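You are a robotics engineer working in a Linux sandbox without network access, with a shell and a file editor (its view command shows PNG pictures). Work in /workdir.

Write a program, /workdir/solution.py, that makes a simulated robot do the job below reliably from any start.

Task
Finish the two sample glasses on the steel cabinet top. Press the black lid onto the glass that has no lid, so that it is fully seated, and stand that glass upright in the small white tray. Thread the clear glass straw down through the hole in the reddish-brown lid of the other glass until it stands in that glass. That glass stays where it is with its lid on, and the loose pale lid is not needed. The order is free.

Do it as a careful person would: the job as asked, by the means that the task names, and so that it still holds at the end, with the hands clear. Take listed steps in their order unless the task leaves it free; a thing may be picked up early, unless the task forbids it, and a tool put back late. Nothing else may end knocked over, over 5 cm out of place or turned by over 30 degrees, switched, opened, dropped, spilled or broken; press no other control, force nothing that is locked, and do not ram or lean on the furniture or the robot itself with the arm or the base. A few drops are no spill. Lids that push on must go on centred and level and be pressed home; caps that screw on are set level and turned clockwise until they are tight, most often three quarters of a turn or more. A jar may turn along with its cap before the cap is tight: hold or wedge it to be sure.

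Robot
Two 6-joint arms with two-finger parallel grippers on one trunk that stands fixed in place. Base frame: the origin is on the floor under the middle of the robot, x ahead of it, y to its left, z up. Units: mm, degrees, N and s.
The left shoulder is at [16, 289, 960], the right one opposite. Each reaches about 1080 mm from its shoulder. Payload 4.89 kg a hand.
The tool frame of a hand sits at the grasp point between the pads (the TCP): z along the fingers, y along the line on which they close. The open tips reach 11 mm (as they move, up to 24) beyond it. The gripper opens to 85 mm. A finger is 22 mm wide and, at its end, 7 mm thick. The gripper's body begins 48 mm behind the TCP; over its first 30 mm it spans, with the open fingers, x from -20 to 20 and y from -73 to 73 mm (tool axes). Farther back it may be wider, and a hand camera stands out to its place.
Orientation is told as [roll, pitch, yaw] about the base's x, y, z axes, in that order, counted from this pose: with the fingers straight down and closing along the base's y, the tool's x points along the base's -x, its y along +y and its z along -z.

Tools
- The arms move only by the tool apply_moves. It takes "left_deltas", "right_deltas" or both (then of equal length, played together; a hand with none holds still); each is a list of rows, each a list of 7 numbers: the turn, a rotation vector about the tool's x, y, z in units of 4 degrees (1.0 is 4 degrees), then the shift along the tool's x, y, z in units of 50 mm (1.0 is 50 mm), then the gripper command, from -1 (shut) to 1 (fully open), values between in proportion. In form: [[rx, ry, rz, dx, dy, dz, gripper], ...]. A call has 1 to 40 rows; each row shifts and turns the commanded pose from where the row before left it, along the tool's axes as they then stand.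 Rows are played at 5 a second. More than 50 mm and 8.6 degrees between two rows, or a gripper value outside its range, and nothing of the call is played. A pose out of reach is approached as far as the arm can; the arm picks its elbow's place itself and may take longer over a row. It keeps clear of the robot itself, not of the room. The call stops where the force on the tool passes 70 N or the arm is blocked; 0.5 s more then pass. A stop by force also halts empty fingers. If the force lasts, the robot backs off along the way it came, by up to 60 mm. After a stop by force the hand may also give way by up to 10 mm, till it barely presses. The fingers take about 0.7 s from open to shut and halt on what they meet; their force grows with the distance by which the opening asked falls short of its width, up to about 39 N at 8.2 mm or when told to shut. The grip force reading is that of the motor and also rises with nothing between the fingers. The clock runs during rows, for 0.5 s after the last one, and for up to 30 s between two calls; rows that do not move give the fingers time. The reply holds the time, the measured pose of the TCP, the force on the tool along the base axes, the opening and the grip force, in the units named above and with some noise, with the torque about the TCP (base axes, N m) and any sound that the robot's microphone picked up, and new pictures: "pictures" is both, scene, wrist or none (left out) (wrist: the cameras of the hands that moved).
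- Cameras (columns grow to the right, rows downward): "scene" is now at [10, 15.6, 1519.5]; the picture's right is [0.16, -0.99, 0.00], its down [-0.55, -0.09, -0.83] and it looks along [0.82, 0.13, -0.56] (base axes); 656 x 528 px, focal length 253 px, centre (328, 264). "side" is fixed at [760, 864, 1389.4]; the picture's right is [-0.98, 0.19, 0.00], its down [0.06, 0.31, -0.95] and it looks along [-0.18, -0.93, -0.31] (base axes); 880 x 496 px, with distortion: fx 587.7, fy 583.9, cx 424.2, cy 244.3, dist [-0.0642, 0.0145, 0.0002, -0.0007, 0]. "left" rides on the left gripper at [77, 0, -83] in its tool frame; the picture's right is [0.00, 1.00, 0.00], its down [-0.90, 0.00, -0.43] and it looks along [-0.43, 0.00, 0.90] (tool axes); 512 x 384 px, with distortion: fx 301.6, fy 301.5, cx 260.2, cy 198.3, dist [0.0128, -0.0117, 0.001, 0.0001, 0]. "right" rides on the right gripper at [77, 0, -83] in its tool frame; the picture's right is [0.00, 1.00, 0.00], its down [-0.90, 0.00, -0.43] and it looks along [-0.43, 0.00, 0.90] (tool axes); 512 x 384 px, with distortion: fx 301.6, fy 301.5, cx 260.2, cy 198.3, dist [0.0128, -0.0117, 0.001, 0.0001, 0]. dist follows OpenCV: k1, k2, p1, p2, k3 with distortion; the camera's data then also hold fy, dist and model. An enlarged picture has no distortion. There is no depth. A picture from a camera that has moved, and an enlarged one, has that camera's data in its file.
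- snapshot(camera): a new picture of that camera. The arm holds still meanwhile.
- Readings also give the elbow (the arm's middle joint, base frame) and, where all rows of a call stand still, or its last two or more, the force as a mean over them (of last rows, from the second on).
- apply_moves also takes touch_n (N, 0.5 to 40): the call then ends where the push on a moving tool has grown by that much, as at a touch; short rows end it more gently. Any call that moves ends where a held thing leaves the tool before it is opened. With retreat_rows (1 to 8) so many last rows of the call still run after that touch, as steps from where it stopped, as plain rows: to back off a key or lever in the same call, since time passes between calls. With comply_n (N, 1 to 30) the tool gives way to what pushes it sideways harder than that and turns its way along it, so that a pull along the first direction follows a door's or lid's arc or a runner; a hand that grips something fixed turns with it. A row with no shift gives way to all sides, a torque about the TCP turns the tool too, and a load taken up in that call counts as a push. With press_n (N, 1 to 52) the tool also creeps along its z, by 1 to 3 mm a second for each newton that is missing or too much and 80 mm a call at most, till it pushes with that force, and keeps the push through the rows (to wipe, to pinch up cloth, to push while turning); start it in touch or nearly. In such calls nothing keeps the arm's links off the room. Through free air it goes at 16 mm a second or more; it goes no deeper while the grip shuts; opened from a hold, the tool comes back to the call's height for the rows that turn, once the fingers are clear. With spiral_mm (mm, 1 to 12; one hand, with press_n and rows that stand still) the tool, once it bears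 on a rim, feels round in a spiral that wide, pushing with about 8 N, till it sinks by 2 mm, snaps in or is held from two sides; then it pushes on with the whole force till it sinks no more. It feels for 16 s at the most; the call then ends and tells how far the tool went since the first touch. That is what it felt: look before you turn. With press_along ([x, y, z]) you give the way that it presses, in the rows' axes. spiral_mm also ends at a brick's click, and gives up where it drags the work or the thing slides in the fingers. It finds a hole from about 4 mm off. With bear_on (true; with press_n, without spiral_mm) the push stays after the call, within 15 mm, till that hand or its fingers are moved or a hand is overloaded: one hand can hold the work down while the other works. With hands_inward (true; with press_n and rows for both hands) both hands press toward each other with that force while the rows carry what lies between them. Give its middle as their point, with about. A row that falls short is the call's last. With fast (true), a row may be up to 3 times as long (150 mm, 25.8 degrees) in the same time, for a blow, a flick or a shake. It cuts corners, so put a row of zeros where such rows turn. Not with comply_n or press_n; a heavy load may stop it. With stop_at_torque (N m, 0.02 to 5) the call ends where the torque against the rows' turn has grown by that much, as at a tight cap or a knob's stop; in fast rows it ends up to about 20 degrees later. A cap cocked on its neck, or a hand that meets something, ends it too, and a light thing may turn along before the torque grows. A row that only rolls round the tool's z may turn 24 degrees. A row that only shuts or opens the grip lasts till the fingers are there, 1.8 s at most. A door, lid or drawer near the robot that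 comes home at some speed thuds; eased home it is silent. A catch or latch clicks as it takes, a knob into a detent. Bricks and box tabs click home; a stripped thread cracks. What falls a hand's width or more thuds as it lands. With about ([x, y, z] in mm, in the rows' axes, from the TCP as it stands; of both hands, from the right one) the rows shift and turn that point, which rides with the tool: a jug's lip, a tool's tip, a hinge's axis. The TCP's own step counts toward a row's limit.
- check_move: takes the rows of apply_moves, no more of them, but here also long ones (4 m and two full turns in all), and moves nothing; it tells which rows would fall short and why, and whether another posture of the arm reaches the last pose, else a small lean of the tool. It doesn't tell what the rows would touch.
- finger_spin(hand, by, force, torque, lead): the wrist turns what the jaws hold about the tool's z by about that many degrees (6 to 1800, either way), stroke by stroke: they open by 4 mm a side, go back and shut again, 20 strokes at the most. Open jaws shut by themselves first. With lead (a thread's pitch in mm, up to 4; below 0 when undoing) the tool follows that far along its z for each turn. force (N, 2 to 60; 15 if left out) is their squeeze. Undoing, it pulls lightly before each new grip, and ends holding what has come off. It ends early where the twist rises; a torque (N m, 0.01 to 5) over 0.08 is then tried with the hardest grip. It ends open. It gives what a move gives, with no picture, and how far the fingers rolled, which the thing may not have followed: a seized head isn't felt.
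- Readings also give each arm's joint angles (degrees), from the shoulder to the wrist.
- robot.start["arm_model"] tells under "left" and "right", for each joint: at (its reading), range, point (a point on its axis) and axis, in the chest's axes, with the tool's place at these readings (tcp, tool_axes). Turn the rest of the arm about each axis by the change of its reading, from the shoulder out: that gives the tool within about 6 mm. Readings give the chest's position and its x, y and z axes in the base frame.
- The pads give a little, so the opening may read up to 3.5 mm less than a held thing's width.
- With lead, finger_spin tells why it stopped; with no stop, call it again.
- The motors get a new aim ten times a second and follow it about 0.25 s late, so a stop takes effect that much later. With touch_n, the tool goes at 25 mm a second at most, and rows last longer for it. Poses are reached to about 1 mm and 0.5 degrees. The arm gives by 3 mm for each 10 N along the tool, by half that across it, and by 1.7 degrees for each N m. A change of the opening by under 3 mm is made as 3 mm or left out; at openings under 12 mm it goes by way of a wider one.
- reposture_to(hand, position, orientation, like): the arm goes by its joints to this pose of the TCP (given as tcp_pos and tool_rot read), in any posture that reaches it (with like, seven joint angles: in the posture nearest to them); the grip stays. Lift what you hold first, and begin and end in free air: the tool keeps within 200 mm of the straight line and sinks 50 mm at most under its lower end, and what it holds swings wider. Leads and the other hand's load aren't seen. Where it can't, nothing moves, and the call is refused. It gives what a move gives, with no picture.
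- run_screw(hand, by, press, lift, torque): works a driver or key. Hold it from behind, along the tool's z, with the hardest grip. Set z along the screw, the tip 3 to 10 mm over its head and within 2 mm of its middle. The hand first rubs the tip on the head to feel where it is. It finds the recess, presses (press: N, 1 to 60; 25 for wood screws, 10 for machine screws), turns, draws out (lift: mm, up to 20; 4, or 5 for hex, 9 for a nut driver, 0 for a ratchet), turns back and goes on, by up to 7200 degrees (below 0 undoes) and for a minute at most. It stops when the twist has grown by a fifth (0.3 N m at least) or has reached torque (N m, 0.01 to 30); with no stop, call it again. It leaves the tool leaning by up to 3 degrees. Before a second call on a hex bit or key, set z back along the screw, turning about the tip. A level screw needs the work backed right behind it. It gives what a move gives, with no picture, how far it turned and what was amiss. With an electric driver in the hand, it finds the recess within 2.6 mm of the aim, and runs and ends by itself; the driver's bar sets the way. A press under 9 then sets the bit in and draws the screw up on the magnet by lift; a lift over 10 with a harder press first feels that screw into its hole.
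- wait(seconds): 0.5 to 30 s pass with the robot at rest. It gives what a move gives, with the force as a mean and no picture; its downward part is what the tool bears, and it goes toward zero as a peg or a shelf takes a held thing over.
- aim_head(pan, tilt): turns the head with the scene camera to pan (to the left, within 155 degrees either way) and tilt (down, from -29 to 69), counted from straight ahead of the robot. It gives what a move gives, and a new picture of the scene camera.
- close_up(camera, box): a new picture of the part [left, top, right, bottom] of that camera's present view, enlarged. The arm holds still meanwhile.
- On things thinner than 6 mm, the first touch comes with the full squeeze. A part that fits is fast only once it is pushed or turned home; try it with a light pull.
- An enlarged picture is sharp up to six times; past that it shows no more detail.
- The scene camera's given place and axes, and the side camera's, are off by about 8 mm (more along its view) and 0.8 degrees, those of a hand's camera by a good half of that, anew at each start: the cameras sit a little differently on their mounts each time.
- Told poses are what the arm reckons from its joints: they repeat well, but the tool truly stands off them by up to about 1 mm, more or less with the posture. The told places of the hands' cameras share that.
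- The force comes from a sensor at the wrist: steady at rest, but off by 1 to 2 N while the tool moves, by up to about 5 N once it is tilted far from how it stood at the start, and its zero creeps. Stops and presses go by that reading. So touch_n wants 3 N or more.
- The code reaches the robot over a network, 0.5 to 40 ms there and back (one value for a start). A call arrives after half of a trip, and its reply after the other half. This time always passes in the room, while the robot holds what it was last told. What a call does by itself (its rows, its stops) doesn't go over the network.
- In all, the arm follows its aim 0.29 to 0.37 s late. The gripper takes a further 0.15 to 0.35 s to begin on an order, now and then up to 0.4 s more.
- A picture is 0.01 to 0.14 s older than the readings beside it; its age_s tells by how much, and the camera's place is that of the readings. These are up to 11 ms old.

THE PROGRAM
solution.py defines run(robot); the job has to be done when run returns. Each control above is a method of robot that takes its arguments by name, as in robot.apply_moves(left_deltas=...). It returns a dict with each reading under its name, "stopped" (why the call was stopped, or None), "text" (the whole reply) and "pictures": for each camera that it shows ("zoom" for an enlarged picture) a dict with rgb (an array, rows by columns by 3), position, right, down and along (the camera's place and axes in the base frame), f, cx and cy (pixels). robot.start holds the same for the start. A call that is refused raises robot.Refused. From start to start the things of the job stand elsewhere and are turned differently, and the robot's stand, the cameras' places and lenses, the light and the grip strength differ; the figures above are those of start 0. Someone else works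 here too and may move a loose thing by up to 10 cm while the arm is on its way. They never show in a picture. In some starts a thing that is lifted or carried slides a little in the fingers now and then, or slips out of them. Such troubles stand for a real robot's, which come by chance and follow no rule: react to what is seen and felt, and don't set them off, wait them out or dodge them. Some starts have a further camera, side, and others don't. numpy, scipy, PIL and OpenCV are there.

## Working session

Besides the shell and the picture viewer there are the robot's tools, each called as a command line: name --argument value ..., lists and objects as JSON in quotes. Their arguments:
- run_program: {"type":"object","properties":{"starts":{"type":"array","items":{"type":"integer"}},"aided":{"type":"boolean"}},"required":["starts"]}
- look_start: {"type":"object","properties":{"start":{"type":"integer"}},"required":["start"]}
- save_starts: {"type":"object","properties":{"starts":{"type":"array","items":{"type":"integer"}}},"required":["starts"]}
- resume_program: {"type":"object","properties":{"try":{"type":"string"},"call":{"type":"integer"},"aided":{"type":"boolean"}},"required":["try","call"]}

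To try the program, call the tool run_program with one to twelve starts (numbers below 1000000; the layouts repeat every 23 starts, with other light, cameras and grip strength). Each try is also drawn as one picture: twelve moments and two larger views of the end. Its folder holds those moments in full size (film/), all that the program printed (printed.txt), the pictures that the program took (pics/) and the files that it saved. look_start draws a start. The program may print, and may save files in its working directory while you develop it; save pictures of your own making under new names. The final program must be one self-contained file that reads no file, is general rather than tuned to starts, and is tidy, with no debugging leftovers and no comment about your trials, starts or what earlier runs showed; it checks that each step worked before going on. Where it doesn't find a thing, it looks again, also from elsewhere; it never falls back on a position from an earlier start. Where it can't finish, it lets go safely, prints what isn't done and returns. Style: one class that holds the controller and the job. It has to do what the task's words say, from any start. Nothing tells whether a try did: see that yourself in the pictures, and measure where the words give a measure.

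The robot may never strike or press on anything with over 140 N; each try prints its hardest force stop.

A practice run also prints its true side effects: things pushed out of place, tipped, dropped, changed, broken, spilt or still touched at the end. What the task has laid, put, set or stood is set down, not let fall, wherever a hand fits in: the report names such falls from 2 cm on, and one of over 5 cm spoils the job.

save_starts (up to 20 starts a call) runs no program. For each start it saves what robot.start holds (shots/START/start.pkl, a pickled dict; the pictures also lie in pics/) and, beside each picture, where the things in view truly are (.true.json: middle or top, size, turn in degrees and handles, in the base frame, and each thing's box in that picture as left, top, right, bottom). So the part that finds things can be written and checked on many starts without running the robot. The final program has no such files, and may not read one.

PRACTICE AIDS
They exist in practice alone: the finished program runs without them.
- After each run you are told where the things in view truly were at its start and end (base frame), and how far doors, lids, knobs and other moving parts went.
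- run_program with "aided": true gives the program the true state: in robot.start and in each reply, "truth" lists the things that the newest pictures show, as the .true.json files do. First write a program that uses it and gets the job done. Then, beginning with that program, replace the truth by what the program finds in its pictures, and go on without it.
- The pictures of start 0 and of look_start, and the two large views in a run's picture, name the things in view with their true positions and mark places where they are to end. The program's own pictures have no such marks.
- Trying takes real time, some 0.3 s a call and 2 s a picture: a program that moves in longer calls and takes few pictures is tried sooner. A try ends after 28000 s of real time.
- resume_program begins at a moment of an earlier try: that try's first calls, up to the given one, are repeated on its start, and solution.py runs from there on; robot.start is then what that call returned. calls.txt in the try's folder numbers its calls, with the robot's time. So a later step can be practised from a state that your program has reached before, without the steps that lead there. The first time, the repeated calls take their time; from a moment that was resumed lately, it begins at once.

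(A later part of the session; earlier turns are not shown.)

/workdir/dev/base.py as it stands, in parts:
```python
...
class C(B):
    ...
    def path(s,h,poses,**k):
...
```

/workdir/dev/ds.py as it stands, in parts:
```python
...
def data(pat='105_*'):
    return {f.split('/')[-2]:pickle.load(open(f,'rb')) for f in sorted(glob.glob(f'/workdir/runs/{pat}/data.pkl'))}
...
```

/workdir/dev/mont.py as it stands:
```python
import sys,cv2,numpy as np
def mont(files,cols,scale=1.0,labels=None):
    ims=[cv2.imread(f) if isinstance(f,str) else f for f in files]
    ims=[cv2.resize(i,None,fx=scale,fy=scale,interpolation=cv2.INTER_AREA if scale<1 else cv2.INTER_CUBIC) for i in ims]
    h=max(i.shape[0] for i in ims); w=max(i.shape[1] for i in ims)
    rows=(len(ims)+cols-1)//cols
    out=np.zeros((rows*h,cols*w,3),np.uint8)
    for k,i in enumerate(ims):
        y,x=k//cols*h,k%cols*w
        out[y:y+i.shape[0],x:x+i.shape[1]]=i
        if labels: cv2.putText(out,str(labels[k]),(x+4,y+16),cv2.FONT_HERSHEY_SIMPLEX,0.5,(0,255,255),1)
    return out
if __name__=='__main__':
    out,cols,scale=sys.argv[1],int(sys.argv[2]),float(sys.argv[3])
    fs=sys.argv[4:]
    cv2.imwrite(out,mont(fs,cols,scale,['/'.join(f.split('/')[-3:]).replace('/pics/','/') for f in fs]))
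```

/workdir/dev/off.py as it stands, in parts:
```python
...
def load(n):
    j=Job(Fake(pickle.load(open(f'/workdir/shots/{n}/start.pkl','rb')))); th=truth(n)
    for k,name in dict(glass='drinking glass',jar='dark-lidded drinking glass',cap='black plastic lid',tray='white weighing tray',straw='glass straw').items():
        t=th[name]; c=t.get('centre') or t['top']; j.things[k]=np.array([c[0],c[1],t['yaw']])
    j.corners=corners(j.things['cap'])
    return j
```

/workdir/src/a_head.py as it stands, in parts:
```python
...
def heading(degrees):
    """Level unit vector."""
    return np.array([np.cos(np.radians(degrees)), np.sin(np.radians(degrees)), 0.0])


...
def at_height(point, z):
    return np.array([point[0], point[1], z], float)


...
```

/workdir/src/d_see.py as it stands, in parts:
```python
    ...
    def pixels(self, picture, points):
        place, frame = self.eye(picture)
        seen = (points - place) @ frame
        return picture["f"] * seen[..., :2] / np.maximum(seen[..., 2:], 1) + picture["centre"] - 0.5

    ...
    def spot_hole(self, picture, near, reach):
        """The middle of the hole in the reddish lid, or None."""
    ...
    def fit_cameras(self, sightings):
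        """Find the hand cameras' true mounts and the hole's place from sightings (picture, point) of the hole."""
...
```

```bash
cd /workdir; cat src/c_move.py src/d_look.py
```

```text
    def pose_at(self, hand, angles):
        """Tool poses for a series of joint angles."""
        pan, lift, elbow, wrist, bend, roll = np.radians(angles).T[:, :, None]
        out = np.hstack([np.cos(pan), np.sin(pan), 0 * pan])
        across = np.cross(UP, out)
        pitch = lift + elbow - wrist
        ahead = np.cos(pitch) * out - np.sin(pitch) * UP
        tool_z = np.sin(bend) * np.cross(ahead, -across) + np.cos(bend) * across
        tool_x = np.sin(roll) * np.cross(ahead, tool_z) - np.cos(roll) * ahead
        upper, fore, link, tool = self.links
        places = (self.base + self.offsets[2] * across + link * ahead + tool * tool_z
                  + (upper * np.sin(lift) + fore * np.sin(lift + elbow)) * out
                  + (upper * np.cos(lift) + fore * np.cos(lift + elbow)) * UP)
        side = MIRROR if hand == "left" else np.ones(3)
        tool_x, tool_z = tool_x * side, tool_z * side
        return places * side, np.stack([tool_x, np.cross(tool_z, tool_x), tool_z], 2)

    def route(self, hand, goal, level=False, ignore=()):
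        """Poses on a free way to the goal; a level way keeps the load upright, and low if it can."""
        start = self.aim[hand]
        angles, room = self.room(hand, [start[0], goal[0]], [start[1], goal[1]], ignore)
        need = min(18.0, room.min() - 2)
        if room[1] < -2:
            raise Trouble(f"the {hand} hand has no room at {np.round(goal[0])}")
        count = 1 + int(np.abs(angles[1] - angles[0]).max() // 25)
        share = np.linspace(0, 1, count + 1)[:, None]
        swing = Rotation.from_matrix(start[1].T @ goal[1]).as_rotvec()
        ways = [(start[0] + share * (goal[0] - start[0]), start[1] @ Rotation.from_rotvec(share * swing).as_matrix())]
        if not level:
            ways.append(self.pose_at(hand, angles[0] + share * (angles[1] - angles[0])))
        refusals = 0
        for trial in range(900):
            places, axes = ways[trial % len(ways)]
            detour = np.zeros((2, 3))
            if trial >= len(ways):
                size = min(30 + 1.5 * trial, 200)
                detour = self.rng.normal(0, 0.5 * size, (2, 3))
                detour[:, 2] = 0 if level and trial < 400 else self.rng.uniform(0, 1.5 * size, 2)
            places = places + (1 - share) * detour[0] + share * detour[1]
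            poses = [start, *zip(places, axes), goal]
            if self.room_along(hand, poses, ignore=ignore) >= need - max(0, trial - 600) / 25:
                rows = self.rows(hand, *zip(*poses[1:]))
                if "fall short" not in self.call("check_move", **{hand + "_deltas": rows})["text"]:
                    return poses[1:]
                refusals += 1
                if refusals > 12:
                    break
        raise Trouble(f"the {hand} hand finds no free way to {np.round(goal[0])}")

    # ------------------------------------------------------------------ motion

    def call(self, name, **arguments):
        reply = getattr(self.robot, name)(**arguments)
        if "left_tcp_pos" in reply:
            self.state = reply
        return reply

    def pose(self, hand):
        """The measured place and axes of a tool."""
        angles = self.state[hand + "_tool_rot"]
        return (np.array(self.state[hand + "_tcp_pos"], float),
                Rotation.from_euler("xyz", angles, degrees=True).as_matrix() @ DOWN)

    def width(self, hand):
        return self.state[hand + "_grip_width"]

    def rows(self, hand, places, axes):
        """The rows that lead from the commanded pose through the given ones."""
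        rows, (before, turned) = [], self.aim[hand]
        for place, frame in zip(places, axes):
            swing = Rotation.from_matrix(turned.T @ frame).as_rotvec(degrees=True)
            rows.append([*map(float, swing / 4), *map(float, turned.T @ (place - before) / 50), self.jaws[hand]])
            before, turned = place, frame
        return rows

    def play(self, hand, places, axes, **options):
        """Send a hand through the poses, one a row. Tells why it was stopped, or None."""
        for first in range(0, len(places), 40):
            part = places[first:first + 40], axes[first:first + 40]
            reply = self.call("apply_moves", **{hand + "_deltas": self.rows(hand, *part)}, **options)
            stopped = reply["stopped"] or ("out of reach" if "out of reach" in reply["text"] else None)
            self.aim[hand] = self.pose(hand) if stopped else (part[0][-1], part[1][-1])
            if stopped:
                return stopped
        return None

    def line(self, hand, place, axes=None, step=30.0, degrees=6.0, about=np.zeros(3), **options):
        """Move a hand in a straight line. Tells why it was stopped, or None."""
        goal = (np.array(place, float), self.aim[hand][1] if axes is None else axes)
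        return self.play(hand, *self.between(self.aim[hand], goal, step, degrees, about), **options)

    def shift(self, hand, offset, **options):
        return self.line(hand, self.aim[hand][0] + offset, **options)

    def settle(self, hand, place, axes, within=0.5):
        """Bring the measured pose of a free hand onto the wanted one."""
        for _ in range(4):
            now, turned = self.pose(hand)
            off = np.degrees(Rotation.from_matrix(turned.T @ axes).magnitude())
            self.aim[hand] = (now, turned)
            if np.linalg.norm(now - place) < within and off < 0.3:
                return
            self.line(hand, place, axes)

    def travel(self, hand, place, axes, level=False, ignore=()):
        """Take a hand through free air to a pose."""
        goal = (np.array(place, float), axes)
        poses = [self.aim[hand], *self.route(hand, goal, level, ignore)]
        pace = (22.0, 5.0) if len(self.load[hand]) else (42.0, 7.5)
        legs = [self.between(a, b, *pace) for a, b in zip(poses, poses[1:] + [goal])]
        stopped = self.play(hand, *(np.concatenate(part) for part in zip(*legs)))
        now, turned = self.pose(hand)
        miss = np.linalg.norm(now - goal[0]) + 100 * Rotation.from_matrix(turned.T @ axes).magnitude()
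        if stopped or miss > 25:
            self.aim[hand] = (now, turned)
            raise Trouble(f"the {hand} hand did not get through: {stopped}")
        if miss > 3:
            self.settle(hand, *goal, within=1.5)

    def grip(self, hand, width):
        """Set the opening (0 is the full squeeze) and tell the opening reached."""
        self.jaws[hand] = float(np.clip(width / 42.5 - 1, -1, 1))
        self.rest(hand)
        return self.width(hand)

    def rest(self, hand, rows=3):
        """Hold still; tells the mean force and torque at the wrist."""
        self.call("apply_moves", **{hand + "_deltas": [[0, 0, 0, 0, 0, 0, self.jaws[hand]]] * rows})
        return np.array(self.state[hand + "_wrist_force"]), np.array(self.state[hand + "_wrist_torque"])

    def park(self, hand):
        """Take a hand out of the way and out of the head's sight line."""
        side = 1 if hand == "left" else -1
        self.travel(hand, [300, side * 330, 1260], attitude(-side * 10))

    def best_of(self, hand, options, enough=25.0, **shape):
        """Of (cost, poses) options the poses with room enough and the least cost."""
        here = self.solve(hand, *self.aim[hand])[0][0]
        best, choice = -np.inf, None
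        for cost, poses in options:
            room = self.room_along(hand, poses, **shape)
            effort = np.abs(self.solve(hand, *poses[0])[0][0] - here).max()
            merit = min(room, enough) - cost - effort / 60
            if room > 0 and merit > best:
                best, choice = merit, poses
        if choice is None:
            raise Trouble(f"the {hand} hand finds no room to work")
        return choice

    # ------------------------------------------------------------------ cameras

    def read_cameras(self, start):
        """Lenses of all cameras, and where the hand cameras are said to sit in their tool frames."""
        self.lens, self.mount, self.trim = {}, {}, {}
        for name in ("scene", *HANDS):
            picture = start["pictures"][name]
            self.lens[name] = {key: picture[key] for key in ("f", "cx", "cy")} | {"size": picture["rgb"].shape[1::-1]}
            self.trim[name] = np.zeros(6)
            frame = np.column_stack([picture[key] for key in ("right", "down", "along")])
            place, axes = self.pose(name) if name in HANDS else (np.zeros(3), np.eye(3))
            self.mount[name] = (axes.T @ (np.array(picture["position"]) - place),
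                                Rotation.from_matrix(axes.T @ frame).as_matrix())

    def camera_pose(self, name):
        place, axes = self.pose(name) if name in HANDS else (np.zeros(3), np.eye(3))
        return place + axes @ self.mount[name][0], axes @ self.mount[name][1]

    def photo(self, name, target=None, radius=None):
        """A picture of a camera's whole view, or of so many mm round a point."""
        lens = self.lens[name]
        size = np.array(lens["size"], float)
        middle, half = size / 2, size / 2
        if target is not None:
            place, frame = self.camera_pose(name)
            seen = (target - place) @ frame
            half = half * np.clip(radius * lens["f"] / max(seen[2], 1) / half[1], 1 / 6, 1)
            middle = np.clip(lens["f"] * seen[:2] / max(seen[2], 1) + [lens["cx"], lens["cy"]], half, size - half)
        box = [int(round(edge)) for edge in (*(middle - half), *(middle + half))]
        picture = self.call("close_up", camera=name, box=box)["pictures"]["zoom"]
        return {"camera": name, "rgb": picture["rgb"], "f": picture["f"], "centre": np.array([picture["cx"], picture["cy"]]),
                "place": np.array(picture["position"], float),
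                "frame": np.column_stack([picture[key] for key in ("right", "down", "along")])}

    def viewpoints(self, hand, target, distance, elevations, roomy=25.0):
        """Tool poses with room from which the hand's camera faces a point: places, axes, bearings, efforts."""
        grid = np.array([(e, a, r) for e in elevations for a in range(0, 360, 20) for r in range(0, 360, 30)], float)
        frames = Rotation.from_euler("ZYZ", np.column_stack([grid[:, 1], -90 - grid[:, 0], grid[:, 2]]), True).as_matrix()
        axes = frames @ self.mount[hand][1].T
        places = target - distance * frames[:, :, 2] - axes @ self.mount[hand][0]
        usable = self.solve(hand, places, axes)[1] > 5
        places, axes, grid = places[usable], axes[usable], grid[usable]
        angles, room = self.room(hand, places, axes)
        effort = np.abs(angles - self.solve(hand, *self.aim[hand])[0]) @ [1, 1, 0.7, 0.5, 0.5, 0.3]
        free = room > roomy
        return places[free], axes[free], grid[free], effort[free]

    def view(self, hand, target, distance, elevations=(85, 72, 60), steep=4.0):
        """Bring a hand's camera to face a point, from as steeply above as is handy."""
        for stretch in (1.0, 1.3, 1.7):
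            places, axes, bearings, effort = self.viewpoints(hand, target, stretch * distance, elevations)
            if len(places):
                best = np.argmin(effort - steep * bearings[:, 0])
                return self.travel(hand, places[best], axes[best])
        raise Trouble(f"the {hand} hand finds no place to look from")
```

```bash
cd /workdir; cat src/d_see.py src/e_cap.py
```

```text
    # ------------------------------------------------------------------ pictures

    def eye(self, picture, trim=None):
        """Where the camera of a picture truly stood, and its axes."""
        trim = self.trim[picture["camera"]] if trim is None else trim
        frame = picture["frame"]
        return picture["place"] + frame @ trim[:3], frame @ Rotation.from_rotvec(trim[3:], True).as_matrix()

    def pixels(self, picture, points):
        place, frame = self.eye(picture)
        seen = (points - place) @ frame
        return picture["f"] * seen[..., :2] / np.maximum(seen[..., 2:], 1) + picture["centre"] - 0.5

    def sample(self, picture, points):
        """The colours that a picture shows at a grid of points, and which of the points are in plain view."""
        where = self.pixels(picture, points).astype(np.float32)
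        rgb = picture["rgb"].astype(np.float32)
        pitch = np.median(np.linalg.norm(np.diff(where[::9], axis=1), axis=-1))
        if pitch > 1.2:
            rgb = cv2.GaussianBlur(rgb, (0, 0), 0.45 * pitch)
        shown = (where > 0).all(-1) & (where < np.array(rgb.shape[1::-1]) - 1).all(-1)
        return cv2.remap(rgb, where, None, cv2.INTER_LINEAR, borderMode=cv2.BORDER_REPLICATE), shown

    def chart(self, picture, middle, z, reach, grain):
        """A picture laid flat at a height, x down the rows and y along them: points, colours, what is in view."""
        steps = np.arange(-round(reach / grain), round(reach / grain) + 1) * grain
        x, y = np.meshgrid(middle[0] + steps, middle[1] + steps, indexing="ij")
        points = np.stack([x, y, np.full_like(x, z)], -1)
        return points, *self.sample(picture, points)

    @staticmethod
    def brightness(rgb):
        return np.log(rgb.mean(-1) + 8)

    @staticmethod
    def warmth(rgb):
        """How orange and how yellow the colours are."""
        red, green, blue = np.moveaxis(rgb / (rgb.mean(-1, keepdims=True) + 8), -1, 0)
        return np.minimum(red - blue, 3 * (red - green)), np.minimum(green - blue, 3 * (green - red) + 0.8)

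    def edges(self, rgb, shown, blur=1.0):
        """Edge directions as doubled angles, of length up to 1 where an edge stands out from the grain."""
        light = cv2.GaussianBlur(self.brightness(rgb), (0, 0), 0.7)
        down, across = np.gradient(light)
        tensor = (down + 1j * across) ** 2 * shown
        tensor = ndimage.gaussian_filter(tensor, blur)
        grain = np.median(np.abs(tensor[shown])) if shown.any() else 1.0
        return tensor / (np.abs(tensor) + 12 * grain + 1e-6)

    @staticmethod
    def correlate(image, kernel):
        """The real part of an image's correlation with a kernel."""
        return sum(cv2.filter2D(part(image).astype(np.float32), -1, part(kernel).astype(np.float32),
                                borderType=cv2.BORDER_CONSTANT) for part in (np.real, np.imag))

    @staticmethod
    def offsets_within(radius, grain):
        """The cells of a square kernel as complex offsets in mm."""
        steps = np.arange(-np.ceil(radius / grain), np.ceil(radius / grain) + 1) * grain
        return steps[:, None] + 1j * steps[None, :]

    def ring(self, radius, grain):
        """Kernel that meets the edges of a circle."""
        cells = self.offsets_within(radius + 3 * grain, grain)
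        weight = np.exp(-0.5 * ((np.abs(cells) - radius) / (0.7 * grain)) ** 2)
        return weight / weight.sum() * np.exp(2j * np.angle(cells))

    def disc(self, radius, grain):
        """Kernel that sets a disc against its surroundings."""
        cells = np.abs(self.offsets_within(1.3 * radius, grain))
        inner, outer = cells < radius, (cells > radius) & (cells < 1.3 * radius)
        return inner / inner.sum() - outer / outer.sum()

    @staticmethod
    def peak(points, score):
        """The place (between cells) and the height of a score's highest peak."""
        row, column = np.unravel_index(np.argmax(score[1:-1, 1:-1]), np.array(score.shape) - 2) + np.ones(2, int)
        place = points[row, column].copy()
        for step, (a, b, c) in ((points[1, 0] - points[0, 0], score[row - 1:row + 2, column]),
                                (points[0, 1] - points[0, 0], score[row, column - 1:column + 2])):
            place += step * np.clip(0.5 * (c - a) / max(2 * b - a - c, 1e-9), -0.5, 0.5)
        return place, float(score[row, column])

    def vacant(self, points, name):
        """Which points lie on the cabinet, away from the other known things."""
        free = self.inside(points) > -25 if self.corners is not None else np.ones(points.shape[:-1], bool)
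        for other in ("jar", "glass", "cap", "spare"):
            if other != name and other in self.things:
                free &= np.linalg.norm(points[..., :2] - self.things[other][:2], axis=-1) > 45
        return free

    def spot_lid(self, picture, near, reach, name):
        """Place and score of the reddish lid ("jar"), the pale lid ("spare") or the black cap, by colour."""
        height, radius = {"jar": (LID_TOP - 2, LID_RADIUS), "spare": (12, LID_RADIUS), "cap": (22, CAP_RADIUS + 4)}[name]
        points, rgb, shown = self.chart(picture, near, self.top + height, reach + 50, 2.0)
        if name == "cap":
            light = self.brightness(rgb)
            ground = np.median(light[shown & self.vacant(points, name)])
            hue = np.where(self.inside(points) > 0, np.clip(ground - light, 0, 1), 0.3) / 2
        else:
            hue = np.clip(self.warmth(rgb)[name == "spare"], 0, 0.5)
        return self.peak(points, self.correlate(hue * shown, self.disc(radius, 2.0)) * self.vacant(points, name))

    def spot_hole(self, picture, near, reach):
        """The middle of the hole in the reddish lid, or None."""
        lid, score = self.spot_lid(picture, near, reach, "jar")
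        if score < 0.15:
            return None
        points, rgb, shown = self.chart(picture, lid, self.top + LID_TOP, 14, 0.2)
        colour = cv2.GaussianBlur(rgb[..., 0] - rgb[..., 2], (0, 0), 1.0)
        lack = np.clip((0.8 - colour / max(np.median(colour), 1)) / 0.3, 0, 1)
        rough, score = self.peak(points, self.correlate(lack, self.disc(HOLE_RADIUS, 0.2)))
        lack *= np.linalg.norm(points - rough, axis=-1) < HOLE_RADIUS + 1.5
        if score < 0.45 or not shown.all():
            return None
        return (points * lack[..., None]).sum((0, 1)) / lack.sum()

    def spot_round(self, picture, near, reach, name):
        """Place and score of the open glass or the cap, by the circles on it."""
        circles = {"glass": ((GLASS_HEIGHT - 1, 32.6, 0.6), (2, 33.0, 0.4)),
                   "cap": ((CAP_HEIGHT - 1, 37.0, 0.5), (CAP_HEIGHT - 1, 33.3, 0.5))}[name]
        for grain in (1.5, 0.5):
            score = 0
            for height, radius, share in circles:
                points, rgb, shown = self.chart(picture, near, self.top + height, reach + 42, grain)
                score += share * self.correlate(self.edges(rgb, shown, 1 / grain ** 0.5), self.ring(radius, grain))
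            score *= self.vacant(points, name) & (np.abs(points[..., :2] - near[:2]).max(-1) < reach)
            near, best = self.peak(points, score)
            reach = 4
            if grain == 1.5:
                found = best
        return near, found

    def spot_tray(self, picture, near, reach, yaws=np.arange(0, 180, 3.0), grain=2.0):
        """Place with heading, and score, of the tray, by its rim."""
        points, rgb, shown = self.chart(picture, near, self.top + TRAY_HEIGHT - 1, reach + 85, grain)
        edges, free = self.edges(rgb, shown, 1.2 / grain ** 0.5), self.vacant(points, "tray")
        free &= np.abs(points[..., :2] - near[:2]).max(-1) < reach
        found = []
        for yaw in yaws:
            cells = self.offsets_within(80, grain) * np.exp(-1j * np.radians(yaw))
            along, across = np.abs(cells.real) - TRAY_SIZE[0] / 2 + 2, np.abs(cells.imag) - TRAY_SIZE[1] / 2 + 2
            ends, sides = (np.exp(-0.5 * (a / grain) ** 2) * (b < -6) for a, b in ((along, across), (across, along)))
            kernel = (ends / ends.sum() - sides / sides.sum()) * np.exp(2j * np.radians(yaw)) / 2
            place, score = self.peak(points, self.correlate(edges, kernel) * free)
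            found.append((score, *place[:2], yaw))
        score, *place = max(found)
        if grain == 2.0:
            place, _ = self.spot_tray(picture, np.array(place), 6, place[2] + np.arange(-3, 3.1, 1.0), 0.8)
        return np.array(place), score

    def fit_cameras(self, sightings):
        """Find the hand cameras' true mounts and the hole's place from sightings (picture, point) of the hole."""
        rays = [unit((point - self.eye(picture)[0]) @ self.eye(picture)[1]) for picture, point in sightings]

        def misses(values):
            out = [values[3:] / np.tile([4, 4, 4, 0.5, 0.5, 0.5], 2), [(values[2] - TABLE - LID_TOP) / 10]]
            for (picture, _), ray in zip(sightings, rays):
                place, frame = self.eye(picture, values[3:].reshape(2, 6)[HANDS.index(picture["camera"])])
                out.append(np.cross(values[:3] - place, frame @ ray) / 0.4)
            return np.concatenate(out)

        fit = optimize.least_squares(misses, np.r_[sightings[0][1], np.zeros(12)])
        self.trim.update(zip(HANDS, fit.x[3:].reshape(2, 6)))
        return fit.x[:3], 0.4 * np.linalg.norm(fit.fun[13:].reshape(-1, 3), axis=1).max()

    # ------------------------------------------------------------------ the glass and its cap

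    @staticmethod
    def drum(axes, centre, radius, height):
        """Small spheres, in tool axes, round an upright cylinder whose foot lies at `centre` from the TCP."""
        points = [centre + (radius - 5) * heading(a) + z * UP
                  for a in range(0, 360, 45) for z in np.linspace(5, height - 5, 2 + int(height // 70))]
        return np.column_stack([np.array(points) @ axes, np.full(len(points), 5.0)])

    def side_grip(self, spot, yaw):
        """The tool pose that holds a glass standing at a spot."""
        axes = attitude(yaw, GRIP_LEAN)
        return at_height(spot, self.top + GRIP_HEIGHT) + GRIP_DEPTH * axes[:, 2], axes

    def take_cap(self):
        """Pick the black cap up from above with the right hand, centred between the fingers both ways."""
        hand, height = "right", self.top + CAP_GRIP
        self.grip(hand, 85)
        spot = self.things["cap"]
        options = [(0, [(at_height(spot, height + 60), attitude(yaw)), (at_height(spot, height), attitude(yaw)),
                        (at_height(spot, height), attitude(yaw + swing))])
                   for yaw in range(-180, 180, 15) for swing in (90, -90)]
        above, first, second = self.best_of(hand, options, ignore=("cap", "table"))
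        self.travel(hand, *above)
        self.line(hand, *first, step=5, touch_n=6)
        self.grip(hand, 0)
        self.grip(hand, 85)
        self.line(hand, *second)
        self.settle(hand, *second)
        width = self.grip(hand, 0)
        print("cap width", width)
        self.load[hand] = self.drum(second[1], -CAP_GRIP * UP, CAP_RADIUS, CAP_HEIGHT)
        del self.things["cap"]
        self.shift(hand, 40 * UP, step=10)

    def take_glass(self):
        hand = "left"
        self.grip(hand, 85)
        options = []
        for yaw in range(-135, 91, 5):
            place, axes = self.side_grip(self.things["glass"], yaw)
            options.append((0, [(place - 95 * heading(yaw), axes), (place, axes)]))
        before, grasp = self.best_of(hand, options, ignore=("glass",))
        self.travel(hand, *before)
        self.line(hand, *grasp, step=10)
        width = self.grip(hand, 0)
        print("glass width", width)
        self.load[hand] = self.drum(grasp[1], at_height(self.things["glass"], self.top) - grasp[0], GLASS_RADIUS, GLASS_HEIGHT)
        del self.things["glass"]
        self.shift(hand, CARRY * UP, step=8)

    def work_spot(self):
        """A free spot for the held glass where both hands have room, and the left hand's heading there."""
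        posts, options = self.posts(()), []
        tall = posts[posts[:, 3] > self.top + 25]
        here = self.pose("left")[0]
        for x in range(380, 700, 20):
            for y in range(-120, 300, 20):
                spot = np.array([x, y, self.top])
                gap = min(np.min(np.linalg.norm(posts[:, :2] - spot[:2], axis=1) - posts[:, 2]) - GLASS_RADIUS,
                          np.min(np.linalg.norm(tall[:, :2] - spot[:2], axis=1) - tall[:, 2]) - 95,
                          self.inside(spot) - 70)
                if gap > 10 and apart(spot, self.base) < 790:
                    options.append((apart(spot, here) / 60 + apart(spot, [480, 60]) / 40 - min(gap, 40) / 5, spot))
        ways = []
        for cost, spot in sorted(options, key=lambda option: option[0])[:12]:
            for yaw in range(-90, 1, 15):
                place, axes = self.side_grip(spot, yaw)
                ways.append((cost + abs(yaw + 40) / 15, [(place + CARRY * UP, axes), (place + 12 * UP, axes)]))
        return self.best_of("left", ways, enough=12, ignore=("arm",))[0]

    def bring_glass(self):
        hand = "left"
        self.travel(hand, *self.work_spot(), level=True)
        self.shift(hand, -(CARRY - 5) * UP, step=8)
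        print(self.shift(hand, -12 * UP, step=1, touch_n=3))
        place, axes = self.pose(hand)
        return place - GRIP_DEPTH * axes[:, 2]
```

```bash
cd /workdir; cat dev/b.sh dev/aid.py dev/l5.py dev/r3.py dev/r1.py
```

```text
#!/bin/bash
# b.sh runfile [params]
cd /workdir; cat src/[a-y]_*.py dev/aid.py dev/$1.py | sed "s/PARAMS/$2/" > solution.py

np.set_printoptions(precision=2,suppress=True,linewidth=170)
NAMES=dict(glass='drinking glass',jar='dark-lidded drinking glass',cap='black plastic lid',tray='white weighing tray',straw='glass straw')
class Aided(Job):
    def tru(s,cam='side'):
        try: r=s.call('snapshot',camera=cam)
        except s.robot.Refused: r=s.call('snapshot',camera='scene')
        return {t['name']:t for t in r.get('truth',[])}
    def know(s):
        th={t['name']:t for t in s.robot.start.get('truth',[])}
        for k,name in NAMES.items():
            if name in th:
                t=th[name]; c=t.get('centre') or t['top']; s.things[k]=np.array([c[0],c[1],t['yaw']])
    def table(s,lid):
        c=np.array([lid[0]-212,lid[1]+62,911.]); u,v=heading(45)*615,heading(-45)*605
        s.corners=np.array([c,c+u,c+u+v,c+v])
    def show(s,*keys,cam='left'):
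        t=s.tru(cam); return [(t[NAMES[k]]['centre'],t[NAMES[k]]['tilt'],t[NAMES[k]]['yaw']) if NAMES[k] in t else None for k in keys]
    def lidsetup(s):
        s.jaws={'left':-1.,'right':-1.}
        g,l=s.show('glass','cap',cam='right'); s.c=np.array([g[0][0],g[0][1],0.]); s.a=np.array([0,0,27.]); s.z0=1059.
        p,R=s.pose('right'); s.c[:2]-=np.array(l[0][:2])-(p+R@[0,0,11])[:2]
    def P(s,yaw,z,off,al,**k):
        R=attitude(yaw)@turn([1,0,0],al); low=turn(UP,yaw)@[0,1,0]
        return s.line('right',s.c+[0,0,s.z0+z]+off*low-R@s.a,R,about=s.a,**k)
    def zp(s): p,R=s.pose('right'); return (p+R@s.a)[2]-s.z0
    def rep(s,tag=''):
        g,l=s.show('glass','cap',cam='right'); F=s.state['right_wrist_force']; T=s.state['right_wrist_torque']; R=s.pose('right')[1]
        f=R.T@F
        return '%s%.1f/%d,%d F%.0f(%.0f,%.0f) T%.1f g%d r%d'%(tag,s.zp(),l[0][2]-1075,l[1],F[2],f[0],f[1],T[2],g[2],l[2]-g[2])
def trial(j,A0,A1,F0,AMP,PRE,W,Y=50):
    j.lidsetup(); AL=A0
    j.P(Y,7,-2.5,AL); j.P(Y,-9,-2.5,AL,step=0.5,touch_n=3); z=j.zp()-1.5
    j.P(Y,z,-2.5,AL); j.P(Y,z,1,AL,step=0.5); out=[j.rep()]; y=0
    def follow(pre):
        F=np.array(j.state['right_wrist_force']); low=turn(UP,Y+y)@[0,1,0]
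        j.c[:2]+=0.15*(F+pre*low)[:2]
        return F
    n=int(abs(AMP)/7.5)
    for k,(yn,al) in enumerate(zip(np.linspace(0,-AMP,n+1)[1:],np.linspace(A0,A1,n))):
        z+=0.6*(follow(PRE)[2]+1-F0)/2.2; y=yn
        j.P(Y+y,z,1,al,degrees=W)
        if k%2: out.append(j.rep())
    print(*out,sep=' | '); out=[]
    y+=4 if y<0 else -4
    j.P(Y+y,z,1,0,degrees=1)
    for k in range(12):
        follow(0); z-=3; st=j.P(Y+y,z,1,0,step=1.5)
        if j.state['right_wrist_force'][2]>18 or st: break
    out.append(j.rep()); j.P(Y+y,j.zp()-1,1,0); c=j.pose('right')[0]
    if j.show('cap',cam='right')[0][0][2]>1073: return print(*out)
    j.grip('right',85); j.shift('right',40*UP); j.grip('right',0)
    for d in ([0,0,0],[22,0,0],[-22,0,0],[0,22,0],[0,-22,0],[0,0,0]):
        j.line('right',at_height(c+d,1120))
        j.shift('right',-30*UP,step=2,touch_n=4)
        for k in range(12):
            st=j.shift('right',-min(6,(56-j.state['right_wrist_force'][2])/3)*UP,step=2)
            if 'snap' in j.state['text']: out.append('SNAP'+j.rep())
            if j.state['right_wrist_force'][2]>50 or st: break
        out.append(j.rep()+str(st or '')[:90]); j.line('right',at_height(c+d,1120),step=10)
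    print(*out,sep=' | ')
def run(robot):
    j=Aided(robot); trial(j,PARAMS)
import pickle,time
def run(robot):
    j=Aided(robot); j.know(); data=[]; t0=time.time()
    def shot(tag,cam,*a):
        p=j.photo(cam,*a); p['tag']=tag; p['pose']=j.pose(cam) if cam in HANDS else None; data.append(p)
    j.table(j.things['cap'])
    j.park('right'); j.park('left')
    r=j.call('aim_head',pan=3,tilt=45); pic=r['pictures']['scene']
    j.mount['scene']=(np.array(pic['position']),np.column_stack([pic[k] for k in ('right','down','along')]))
    th={t['name']:t for t in r['truth']}; j.robot.start['truth']=r['truth']; j.know(); T=j.things
    shot('head','scene',np.array([620,40,950.]),400)
    jar=at_height(T['jar'],1065)
    try:
      for h in HANDS:
        chosen=[]
        for d in (330,230,430,260,380):
            places,axes,b,e=j.viewpoints(h,jar,d,(80,60,40))
            if not len(places): continue
            far=np.min([Rotation.from_matrix(c.T@axes).magnitude() for c in chosen],0) if chosen else 0*e
            k=np.argmax(np.minimum(np.degrees(far),70)-e/6); chosen.append(axes[k]); print(h,d,len(places),b[k],round(e[k]))
            j.travel(h,places[k],axes[k]); shot('jar',h,jar,70)
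            if len(chosen)<3: shot('wide',h)
        for name,z,d,rad in ((('glass',1059,200,110),('tray',920,330,130)) if h=='left' else (('straw',915,300,150),('cap',940,230,90))):
            p=at_height(T[name],z); j.view(h,p,d); shot(name,h,p,rad)
        p=np.array([620,150 if h=='left' else -90,911.]); j.view(h,p,480); shot('top',h)
        if h=='left':
            opts=[(0,[(j.side_grip(T['glass'],y)[0]-95*heading(y),attitude(y,70)),j.side_grip(T['glass'],y)]) for y in range(-135,91,5)]
            j.travel(h,*j.best_of(h,opts,ignore=('glass',))[0]); shot('side',h)
        j.park(h)
    finally:
        pickle.dump(dict(pics=data,things=T,truth=th,mount=j.mount,lens=j.lens),open('data.pkl','wb'))
        print('real',time.time()-t0)
def run(robot):
    j=Aided(robot); j.know(); j.table(j.things['cap'])
    j.park('right'); j.take_glass(); c=j.bring_glass()
    print(c,j.pose('left'),j.show('glass','cap'))
    j.take_cap()
    j.travel('right',at_height(c,1059+27+35),attitude(0))
    print(c,j.pose('right'),j.show('glass','cap',cam='right'))
```

```bash
cd /workdir; cat dev/off.py dev/ds.py dev/v1.py dev/tab.py
```

```text
"""offline harness: Job with true things"""
import pickle,json,glob,sys,numpy as np
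np.set_printoptions(precision=1,suppress=True,linewidth=170)
def source(): return ''.join(open(f).read() for f in sorted(glob.glob('/workdir/src/[a-y]_*.py')))
G={}; exec(compile(source(),'sol','exec'),G); globals().update({k:v for k,v in G.items() if not k.startswith('__')})
class Fake:
    class Refused(Exception): pass
    def __init__(s,st): s.start=st
if not hasattr(Job,'pose'):
    Job.pose=lambda s,h:(np.array(s.state[h+'_tcp_pos']),Rotation.from_euler('xyz',s.state[h+'_tool_rot'],degrees=True).as_matrix()@DOWN)
def truth(n):
    th={}
    for s in (n,n%23,n%23+23):
        for f in glob.glob(f'/workdir/shots/{s}/pics/*.true.json'):
            for t in json.load(open(f))['things']: th.setdefault(t['name'],t)
    return th
def corners(lid):
    c=np.array([lid[0]-212,lid[1]+62,911.]); u,v=heading(45)*615,heading(-45)*605
    return np.array([c,c+u,c+u+v,c+v])
def load(n):
    j=Job(Fake(pickle.load(open(f'/workdir/shots/{n}/start.pkl','rb')))); th=truth(n)
    for k,name in dict(glass='drinking glass',jar='dark-lidded drinking glass',cap='black plastic lid',tray='white weighing tray',straw='glass straw').items():
        t=th[name]; c=t.get('centre') or t['top']; j.things[k]=np.array([c[0],c[1],t['yaw']])
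    j.corners=corners(j.things['cap'])
    return j
import pickle,glob,sys,cv2,numpy as np
sys.path.insert(0,'/workdir/dev')
from mont import mont
def data(pat='105_*'):
    return {f.split('/')[-2]:pickle.load(open(f,'rb')) for f in sorted(glob.glob(f'/workdir/runs/{pat}/data.pkl'))}
if __name__=='__main__':
    D=data(sys.argv[1]); tags=sys.argv[2].split(','); cols=int(sys.argv[3]); sc=float(sys.argv[4]); n=int(sys.argv[5]) if len(sys.argv)>5 else 99
    ims=[];lab=[]
    for k,d in D.items():
        for p in d['pics']:
            if p['tag'] in tags: ims.append(p['rgb'][...,::-1].copy()); lab.append(k[4:]+' '+p['tag'])
    cv2.imwrite('/tmp/m1.png',mont(ims[:n],cols,sc,lab))
import sys,time; sys.path.insert(0,'/workdir/dev')
from off import *
from ds import data
for k,d in data(sys.argv[1]).items():
    n=int(k.split('start')[1]); j=load(n); T=j.things; j.things={}
    P=lambda tag:[p for p in d['pics'] if p['tag']==tag]
    S=[(p,j.spot_hole(p,T['jar'],60)) for p in P('jar')]
    hole,miss=j.fit_cameras([s for s in S if s[1] is not None])
    print(k,'n',sum(s[1] is not None for s in S),'hole',hole-[*T['jar'][:2],1065],'miss %.2f'%miss,j.trim['left'],j.trim['right'])
    out=[]; h=P('head')[0]; mid=np.array([650,50,911.])
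    for name in ('jar','spare','cap'):
        p,s=j.spot_lid(h,mid,450,name); j.things[name]=p; out.append('%s %s %.2f'%(name,(p-T[name])[:2] if name in T else p[:2],s))
    p,s=j.spot_round(h,mid,420,'glass'); out.append('glass %s %.2f'%((p-T['glass'])[:2],s))
    p,s=j.spot_tray(h,mid,420); e=p-T['tray']; e[2]=(e[2]+90)%180-90; out.append('tray %s %.2f'%(e,s))
    print('   head',*out); out=[]
    for tag,name in (('glass','glass'),('side','glass'),('cap','cap')):
        p,s=j.spot_round(P(tag)[0],T[name]+[20,-10,0],120,name); out.append('%s %s %.2f'%(tag,(p-T[name])[:2],s))
    p,s=j.spot_tray(P('tray')[0],T['tray']+[20,10,0],120); e=p-T['tray']; e[2]=(e[2]+90)%180-90; out.append('tray %s %.2f'%(e,s))
    print('   hand',*out)
import pickle,numpy as np,cv2,sys,json
sys.path.insert(0,'dev')
from mont import mont
from top import proj
from scipy.ndimage import map_coordinates,gaussian_filter
from scipy.optimize import minimize
def outline(x,y,a,L1,L2):
    u=np.array([np.cos(a+np.pi/4),np.sin(a+np.pi/4),0]); v=np.array([np.cos(a-np.pi/4),np.sin(a-np.pi/4),0])
    c=np.array([x,y,911.]); return np.array([c,c+L1*u,c+L1*u+L2*v,c+L2*v])
def score(p,g,par,d=5):
    C=outline(*par); m=C.mean(0); s=0; out=[]
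    for i in range(4):
        a,b=C[i],C[(i+1)%4]; t=np.linspace(.03,.97,60)[:,None]; P=a+(b-a)*t
        n=m-(a+b)/2; n/=np.linalg.norm(n)
        v=[map_coordinates(g,(proj(p,P+k*d*n)-.5).T[::-1],order=1) for k in (1,-1)]
        out.append(np.mean(np.minimum(abs(v[0]-v[1]),.3)))
    return out
res={}
ims=[]
for s in range(23):
    p=pickle.load(open(f'shots/{s}/start.pkl','rb'))['pictures']['scene']
    g=gaussian_filter(np.log(p['rgb'].mean(2)+8),0.7)
    best=max(((sum(score(p,g,(x,y,np.radians(a),610,610),10)),x,y,a) for x in range(200,300,12) for y in range(-60,160,12) for a in (-3,0,3)))
    r=minimize(lambda z:-sum(score(p,g,(z[0],z[1],np.radians(z[2]/5),z[3],z[4]))),[best[1],best[2],best[3]*5,610,610],method='Nelder-Mead',options=dict(initial_simplex=np.array([best[1],best[2],best[3]*5,610,610])+np.vstack([np.zeros(5),8*np.eye(5)])))
    z=r.x; par=(z[0],z[1],np.radians(z[2]/5),z[3],z[4]); C=outline(*par)
    print(s,np.round([z[0],z[1],z[2]/5,z[3],z[4]],1),np.round(score(p,g,par),2),'wall',round(np.mean(C[2:,0]-C[2:,1])))
    res[s]=C.tolist()
    im=p['rgb'][...,::-1].copy(); cv2.polylines(im,[proj(p,C).astype(np.int32)],True,(0,255,0)); ims.append(im[150:480,120:560])
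json.dump(res,open('dev/tables.json','w'))
cv2.imwrite('/tmp/m1.png',mont(ims[:12],4))
```

```bash
cd /workdir; python dev/ds.py '105_*' head 4 0.75; python - <<'E'
import cv2; print(cv2.imread('/tmp/m1.png').shape)
E
```

```text
(792, 1968, 3)
```

View /tmp/m1.png

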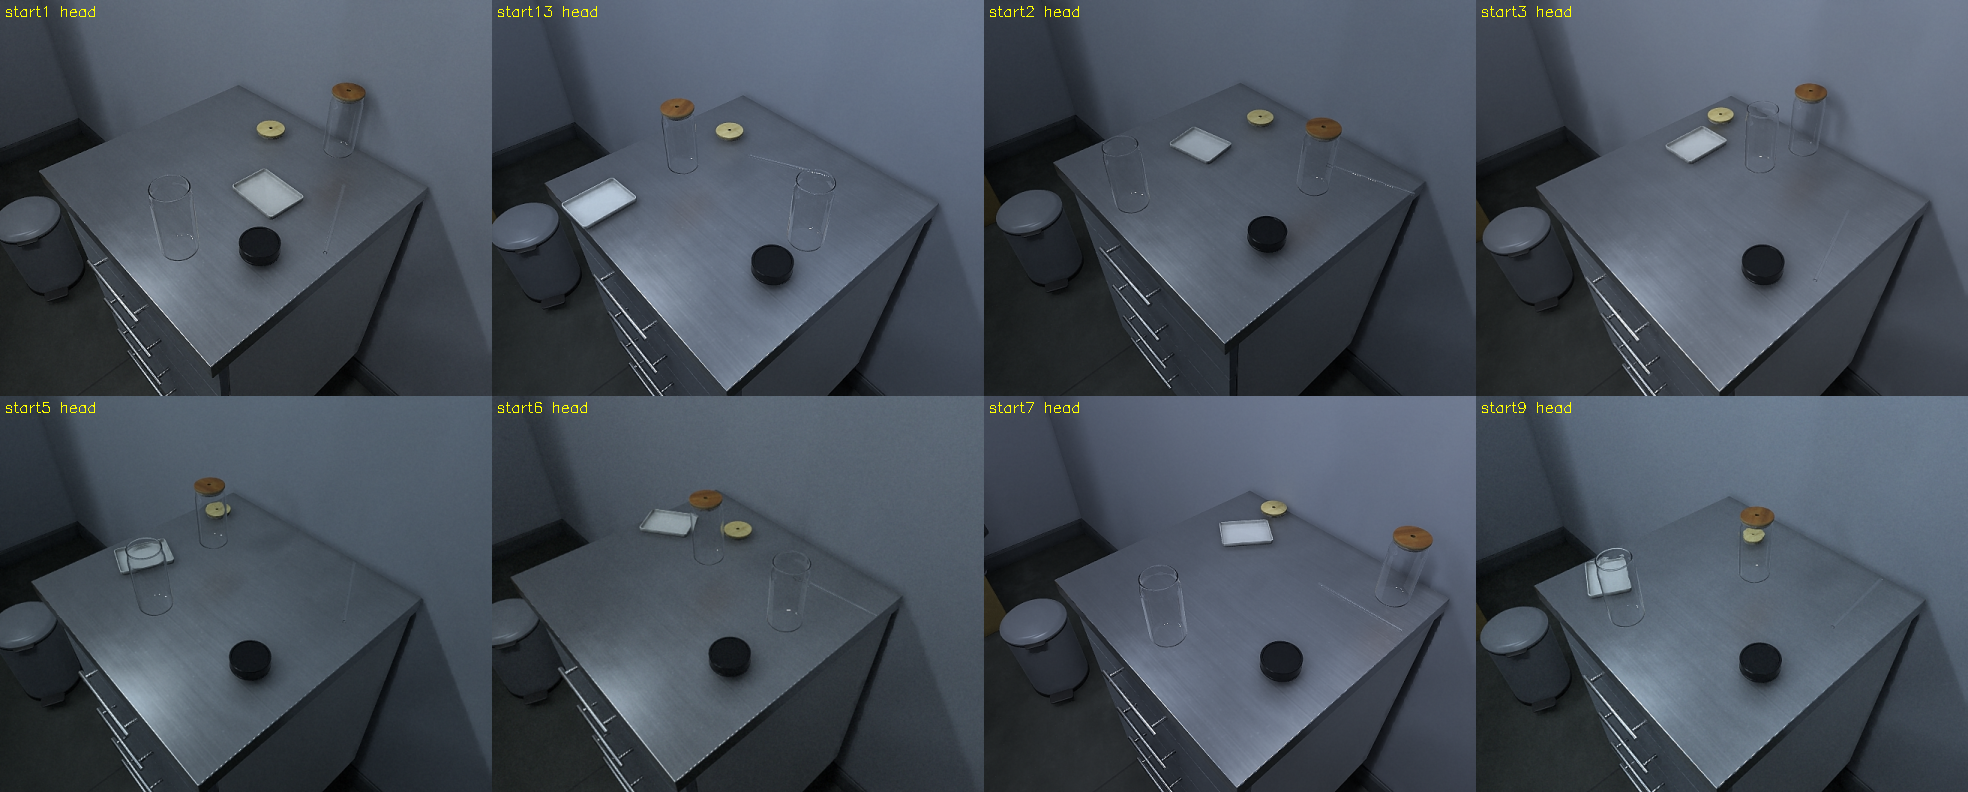

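```bash
cd /workdir; python dev/v1.py '105_*' 2>&1 | grep -v '   head'; cat dev/mont.py; cat > dev/v2.py <<'E'
import sys,time; sys.path.insert(0,'/workdir/dev')
from off import *
from ds import data
from mont import mont
ims=[];lab=[]
for k,d in data(sys.argv[1]).items():
    n=int(k.split('start')[1]); j=load(n); T=j.things; j.things={}
    P=lambda tag:[p for p in d['pics'] if p['tag']==tag]
    S=[(p,j.spot_hole(p,T['jar'],60)) for p in P('jar')]
    hole,miss=j.fit_cameras([s for s in S if s[1] is not None])
    p=P(sys.argv[2])[0]; im=p['rgb'][...,::-1].copy()
    im=cv2.resize(im,None,fx=1.25,fy=1.25)
    for z,r in ((1059,32.6),(913,33)):
        q=(j.pixels(p,np.array([at_height(T['glass'],z)+r*heading(a) for a in range(0,360,20)]))+.5)*1.25
        for u in q: cv2.circle(im,(int(u[0]),int(u[1])),1,(0,255,0),-1)
    ims.append(im); lab.append(k)
cv2.imwrite('/tmp/m1.png',mont(ims[:6],3,1,lab))
E
python dev/v2.py '105_*' glass
```

```text
105_start1 n 10 hole [ 0.1 -0.6  0.1] miss 0.91 [-1.2 -0.9 -0.4 -0.1 -0.1 -0. ] [ 3.   5.8  0.3  0.1 -0.1  0. ]
   hand glass [ 0.2 -3.8] 0.65 side [-11.5  -1.3] 0.55 cap [-0.7 -0.8] 0.80 tray [ 0.5 -4.2 -1. ] 0.76
105_start13 n 10 hole [ 1.4 -0.   0.4] miss 0.63 [-2.8 -2.9  0.1 -0.2 -0.  -0. ] [ 1.1 -0.5  0.2  0.1  0.2 -0. ]
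   hand glass [ 1.5 -2.1] 0.64 side [-0.   0.7] 0.32 cap [ 1.1 -0.2] 0.79 tray [2.7 0.4 0. ] 0.69
105_start2 n 10 hole [ 0.8  0.4 -0.3] miss 0.60 [ 3.3 -5.2  0.  -0.3  0.6  0. ] [ 4.1 -1.4  0.5 -0.2 -0.1  0. ]
   hand glass [-2.  -1.2] 0.66 side [-0.7  0.1] 0.53 cap [1. 0.] 0.83 tray [ 1.3 -0.6  0. ] 0.76
105_start3 n 10 hole [-0.6 -0.4  1.5] miss 1.50 [ 0.2  1.6  1.2 -0.7  0.2 -0. ] [-0.6  3.  -0.3  0.4  0.7  0.2]
   hand glass [2.7 0.2] 0.68 side [ 1.4 -1.5] 0.32 cap [-1.4 -1.3] 0.86 tray [ 1.1 -1.6  0. ] 0.73
105_start5 n 10 hole [-0.8 -0.4  1.3] miss 0.45 [ 0.  -1.6 -0.1  0.1 -0.4 -0. ] [-3.6  3.7  0.7  0.3 -0.1 -0. ]
   hand glass [-1.4 -1.8] 0.64 side [-4.6  0.2] 0.46 cap [-1.2 -0.3] 0.86 tray [ 0.9 -3.1  1. ] 0.59
105_start6 n 10 hole [-0.1 -0.2  0.5] miss 0.47 [-3.1 -3.3  0.4 -0.8 -0.3  0. ] [-2.8  4.   0.2  0.1 -0.3 -0. ]
   hand glass [ 0.1 -0.7] 0.72 side [6.9 0.2] 0.45 cap [1.  1.2] 0.82 tray [ 1.3 -0.6  0. ] 0.69
105_start7 n 10 hole [-1.7  0.4  1.1] miss 0.57 [-5.8  3.   0.1  0.2 -0.2  0. ] [-1.   1.5  0.1  0.   0.2 -0. ]
   hand glass [ 0.2 -0.3] 0.67 side [-4.1 -6.4] 0.36 cap [-1.5  0.4] 0.79 tray [-0.3 -0.4  0. ] 0.57
105_start9 n 10 hole [ 1.2  0.8 -2.2] miss 1.18 [ 7.  -3.5  1.7  0.4  0.1 -0.2] [ 0.2 -2.8  0.5  0.5  0.4  0. ]
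   hand glass [3.1 3.1] 0.76 side [3.1 6.5] 0.47 cap [-0.2 -1.1] 0.89 tray [2.2 1.  0. ] 0.62
import sys,cv2,numpy as np
def mont(files,cols,scale=1.0,labels=None):
    ims=[cv2.imread(f) if isinstance(f,str) else f for f in files]
    ims=[cv2.resize(i,None,fx=scale,fy=scale,interpolation=cv2.INTER_AREA if scale<1 else cv2.INTER_CUBIC) for i in ims]
    h=max(i.shape[0] for i in ims); w=max(i.shape[1] for i in ims)
    rows=(len(ims)+cols-1)//cols
    out=np.zeros((rows*h,cols*w,3),np.uint8)
    for k,i in enumerate(ims):
        y,x=k//cols*h,k%cols*w
        out[y:y+i.shape[0],x:x+i.shape[1]]=i
        if labels: cv2.putText(out,str(labels[k]),(x+4,y+16),cv2.FONT_HERSHEY_SIMPLEX,0.5,(0,255,255),1)
    return out
if __name__=='__main__':
    out,cols,scale=sys.argv[1],int(sys.argv[2]),float(sys.argv[3])
    fs=sys.argv[4:]
    cv2.imwrite(out,mont(fs,cols,scale,['/'.join(f.split('/')[-3:]).replace('/pics/','/') for f in fs]))
```

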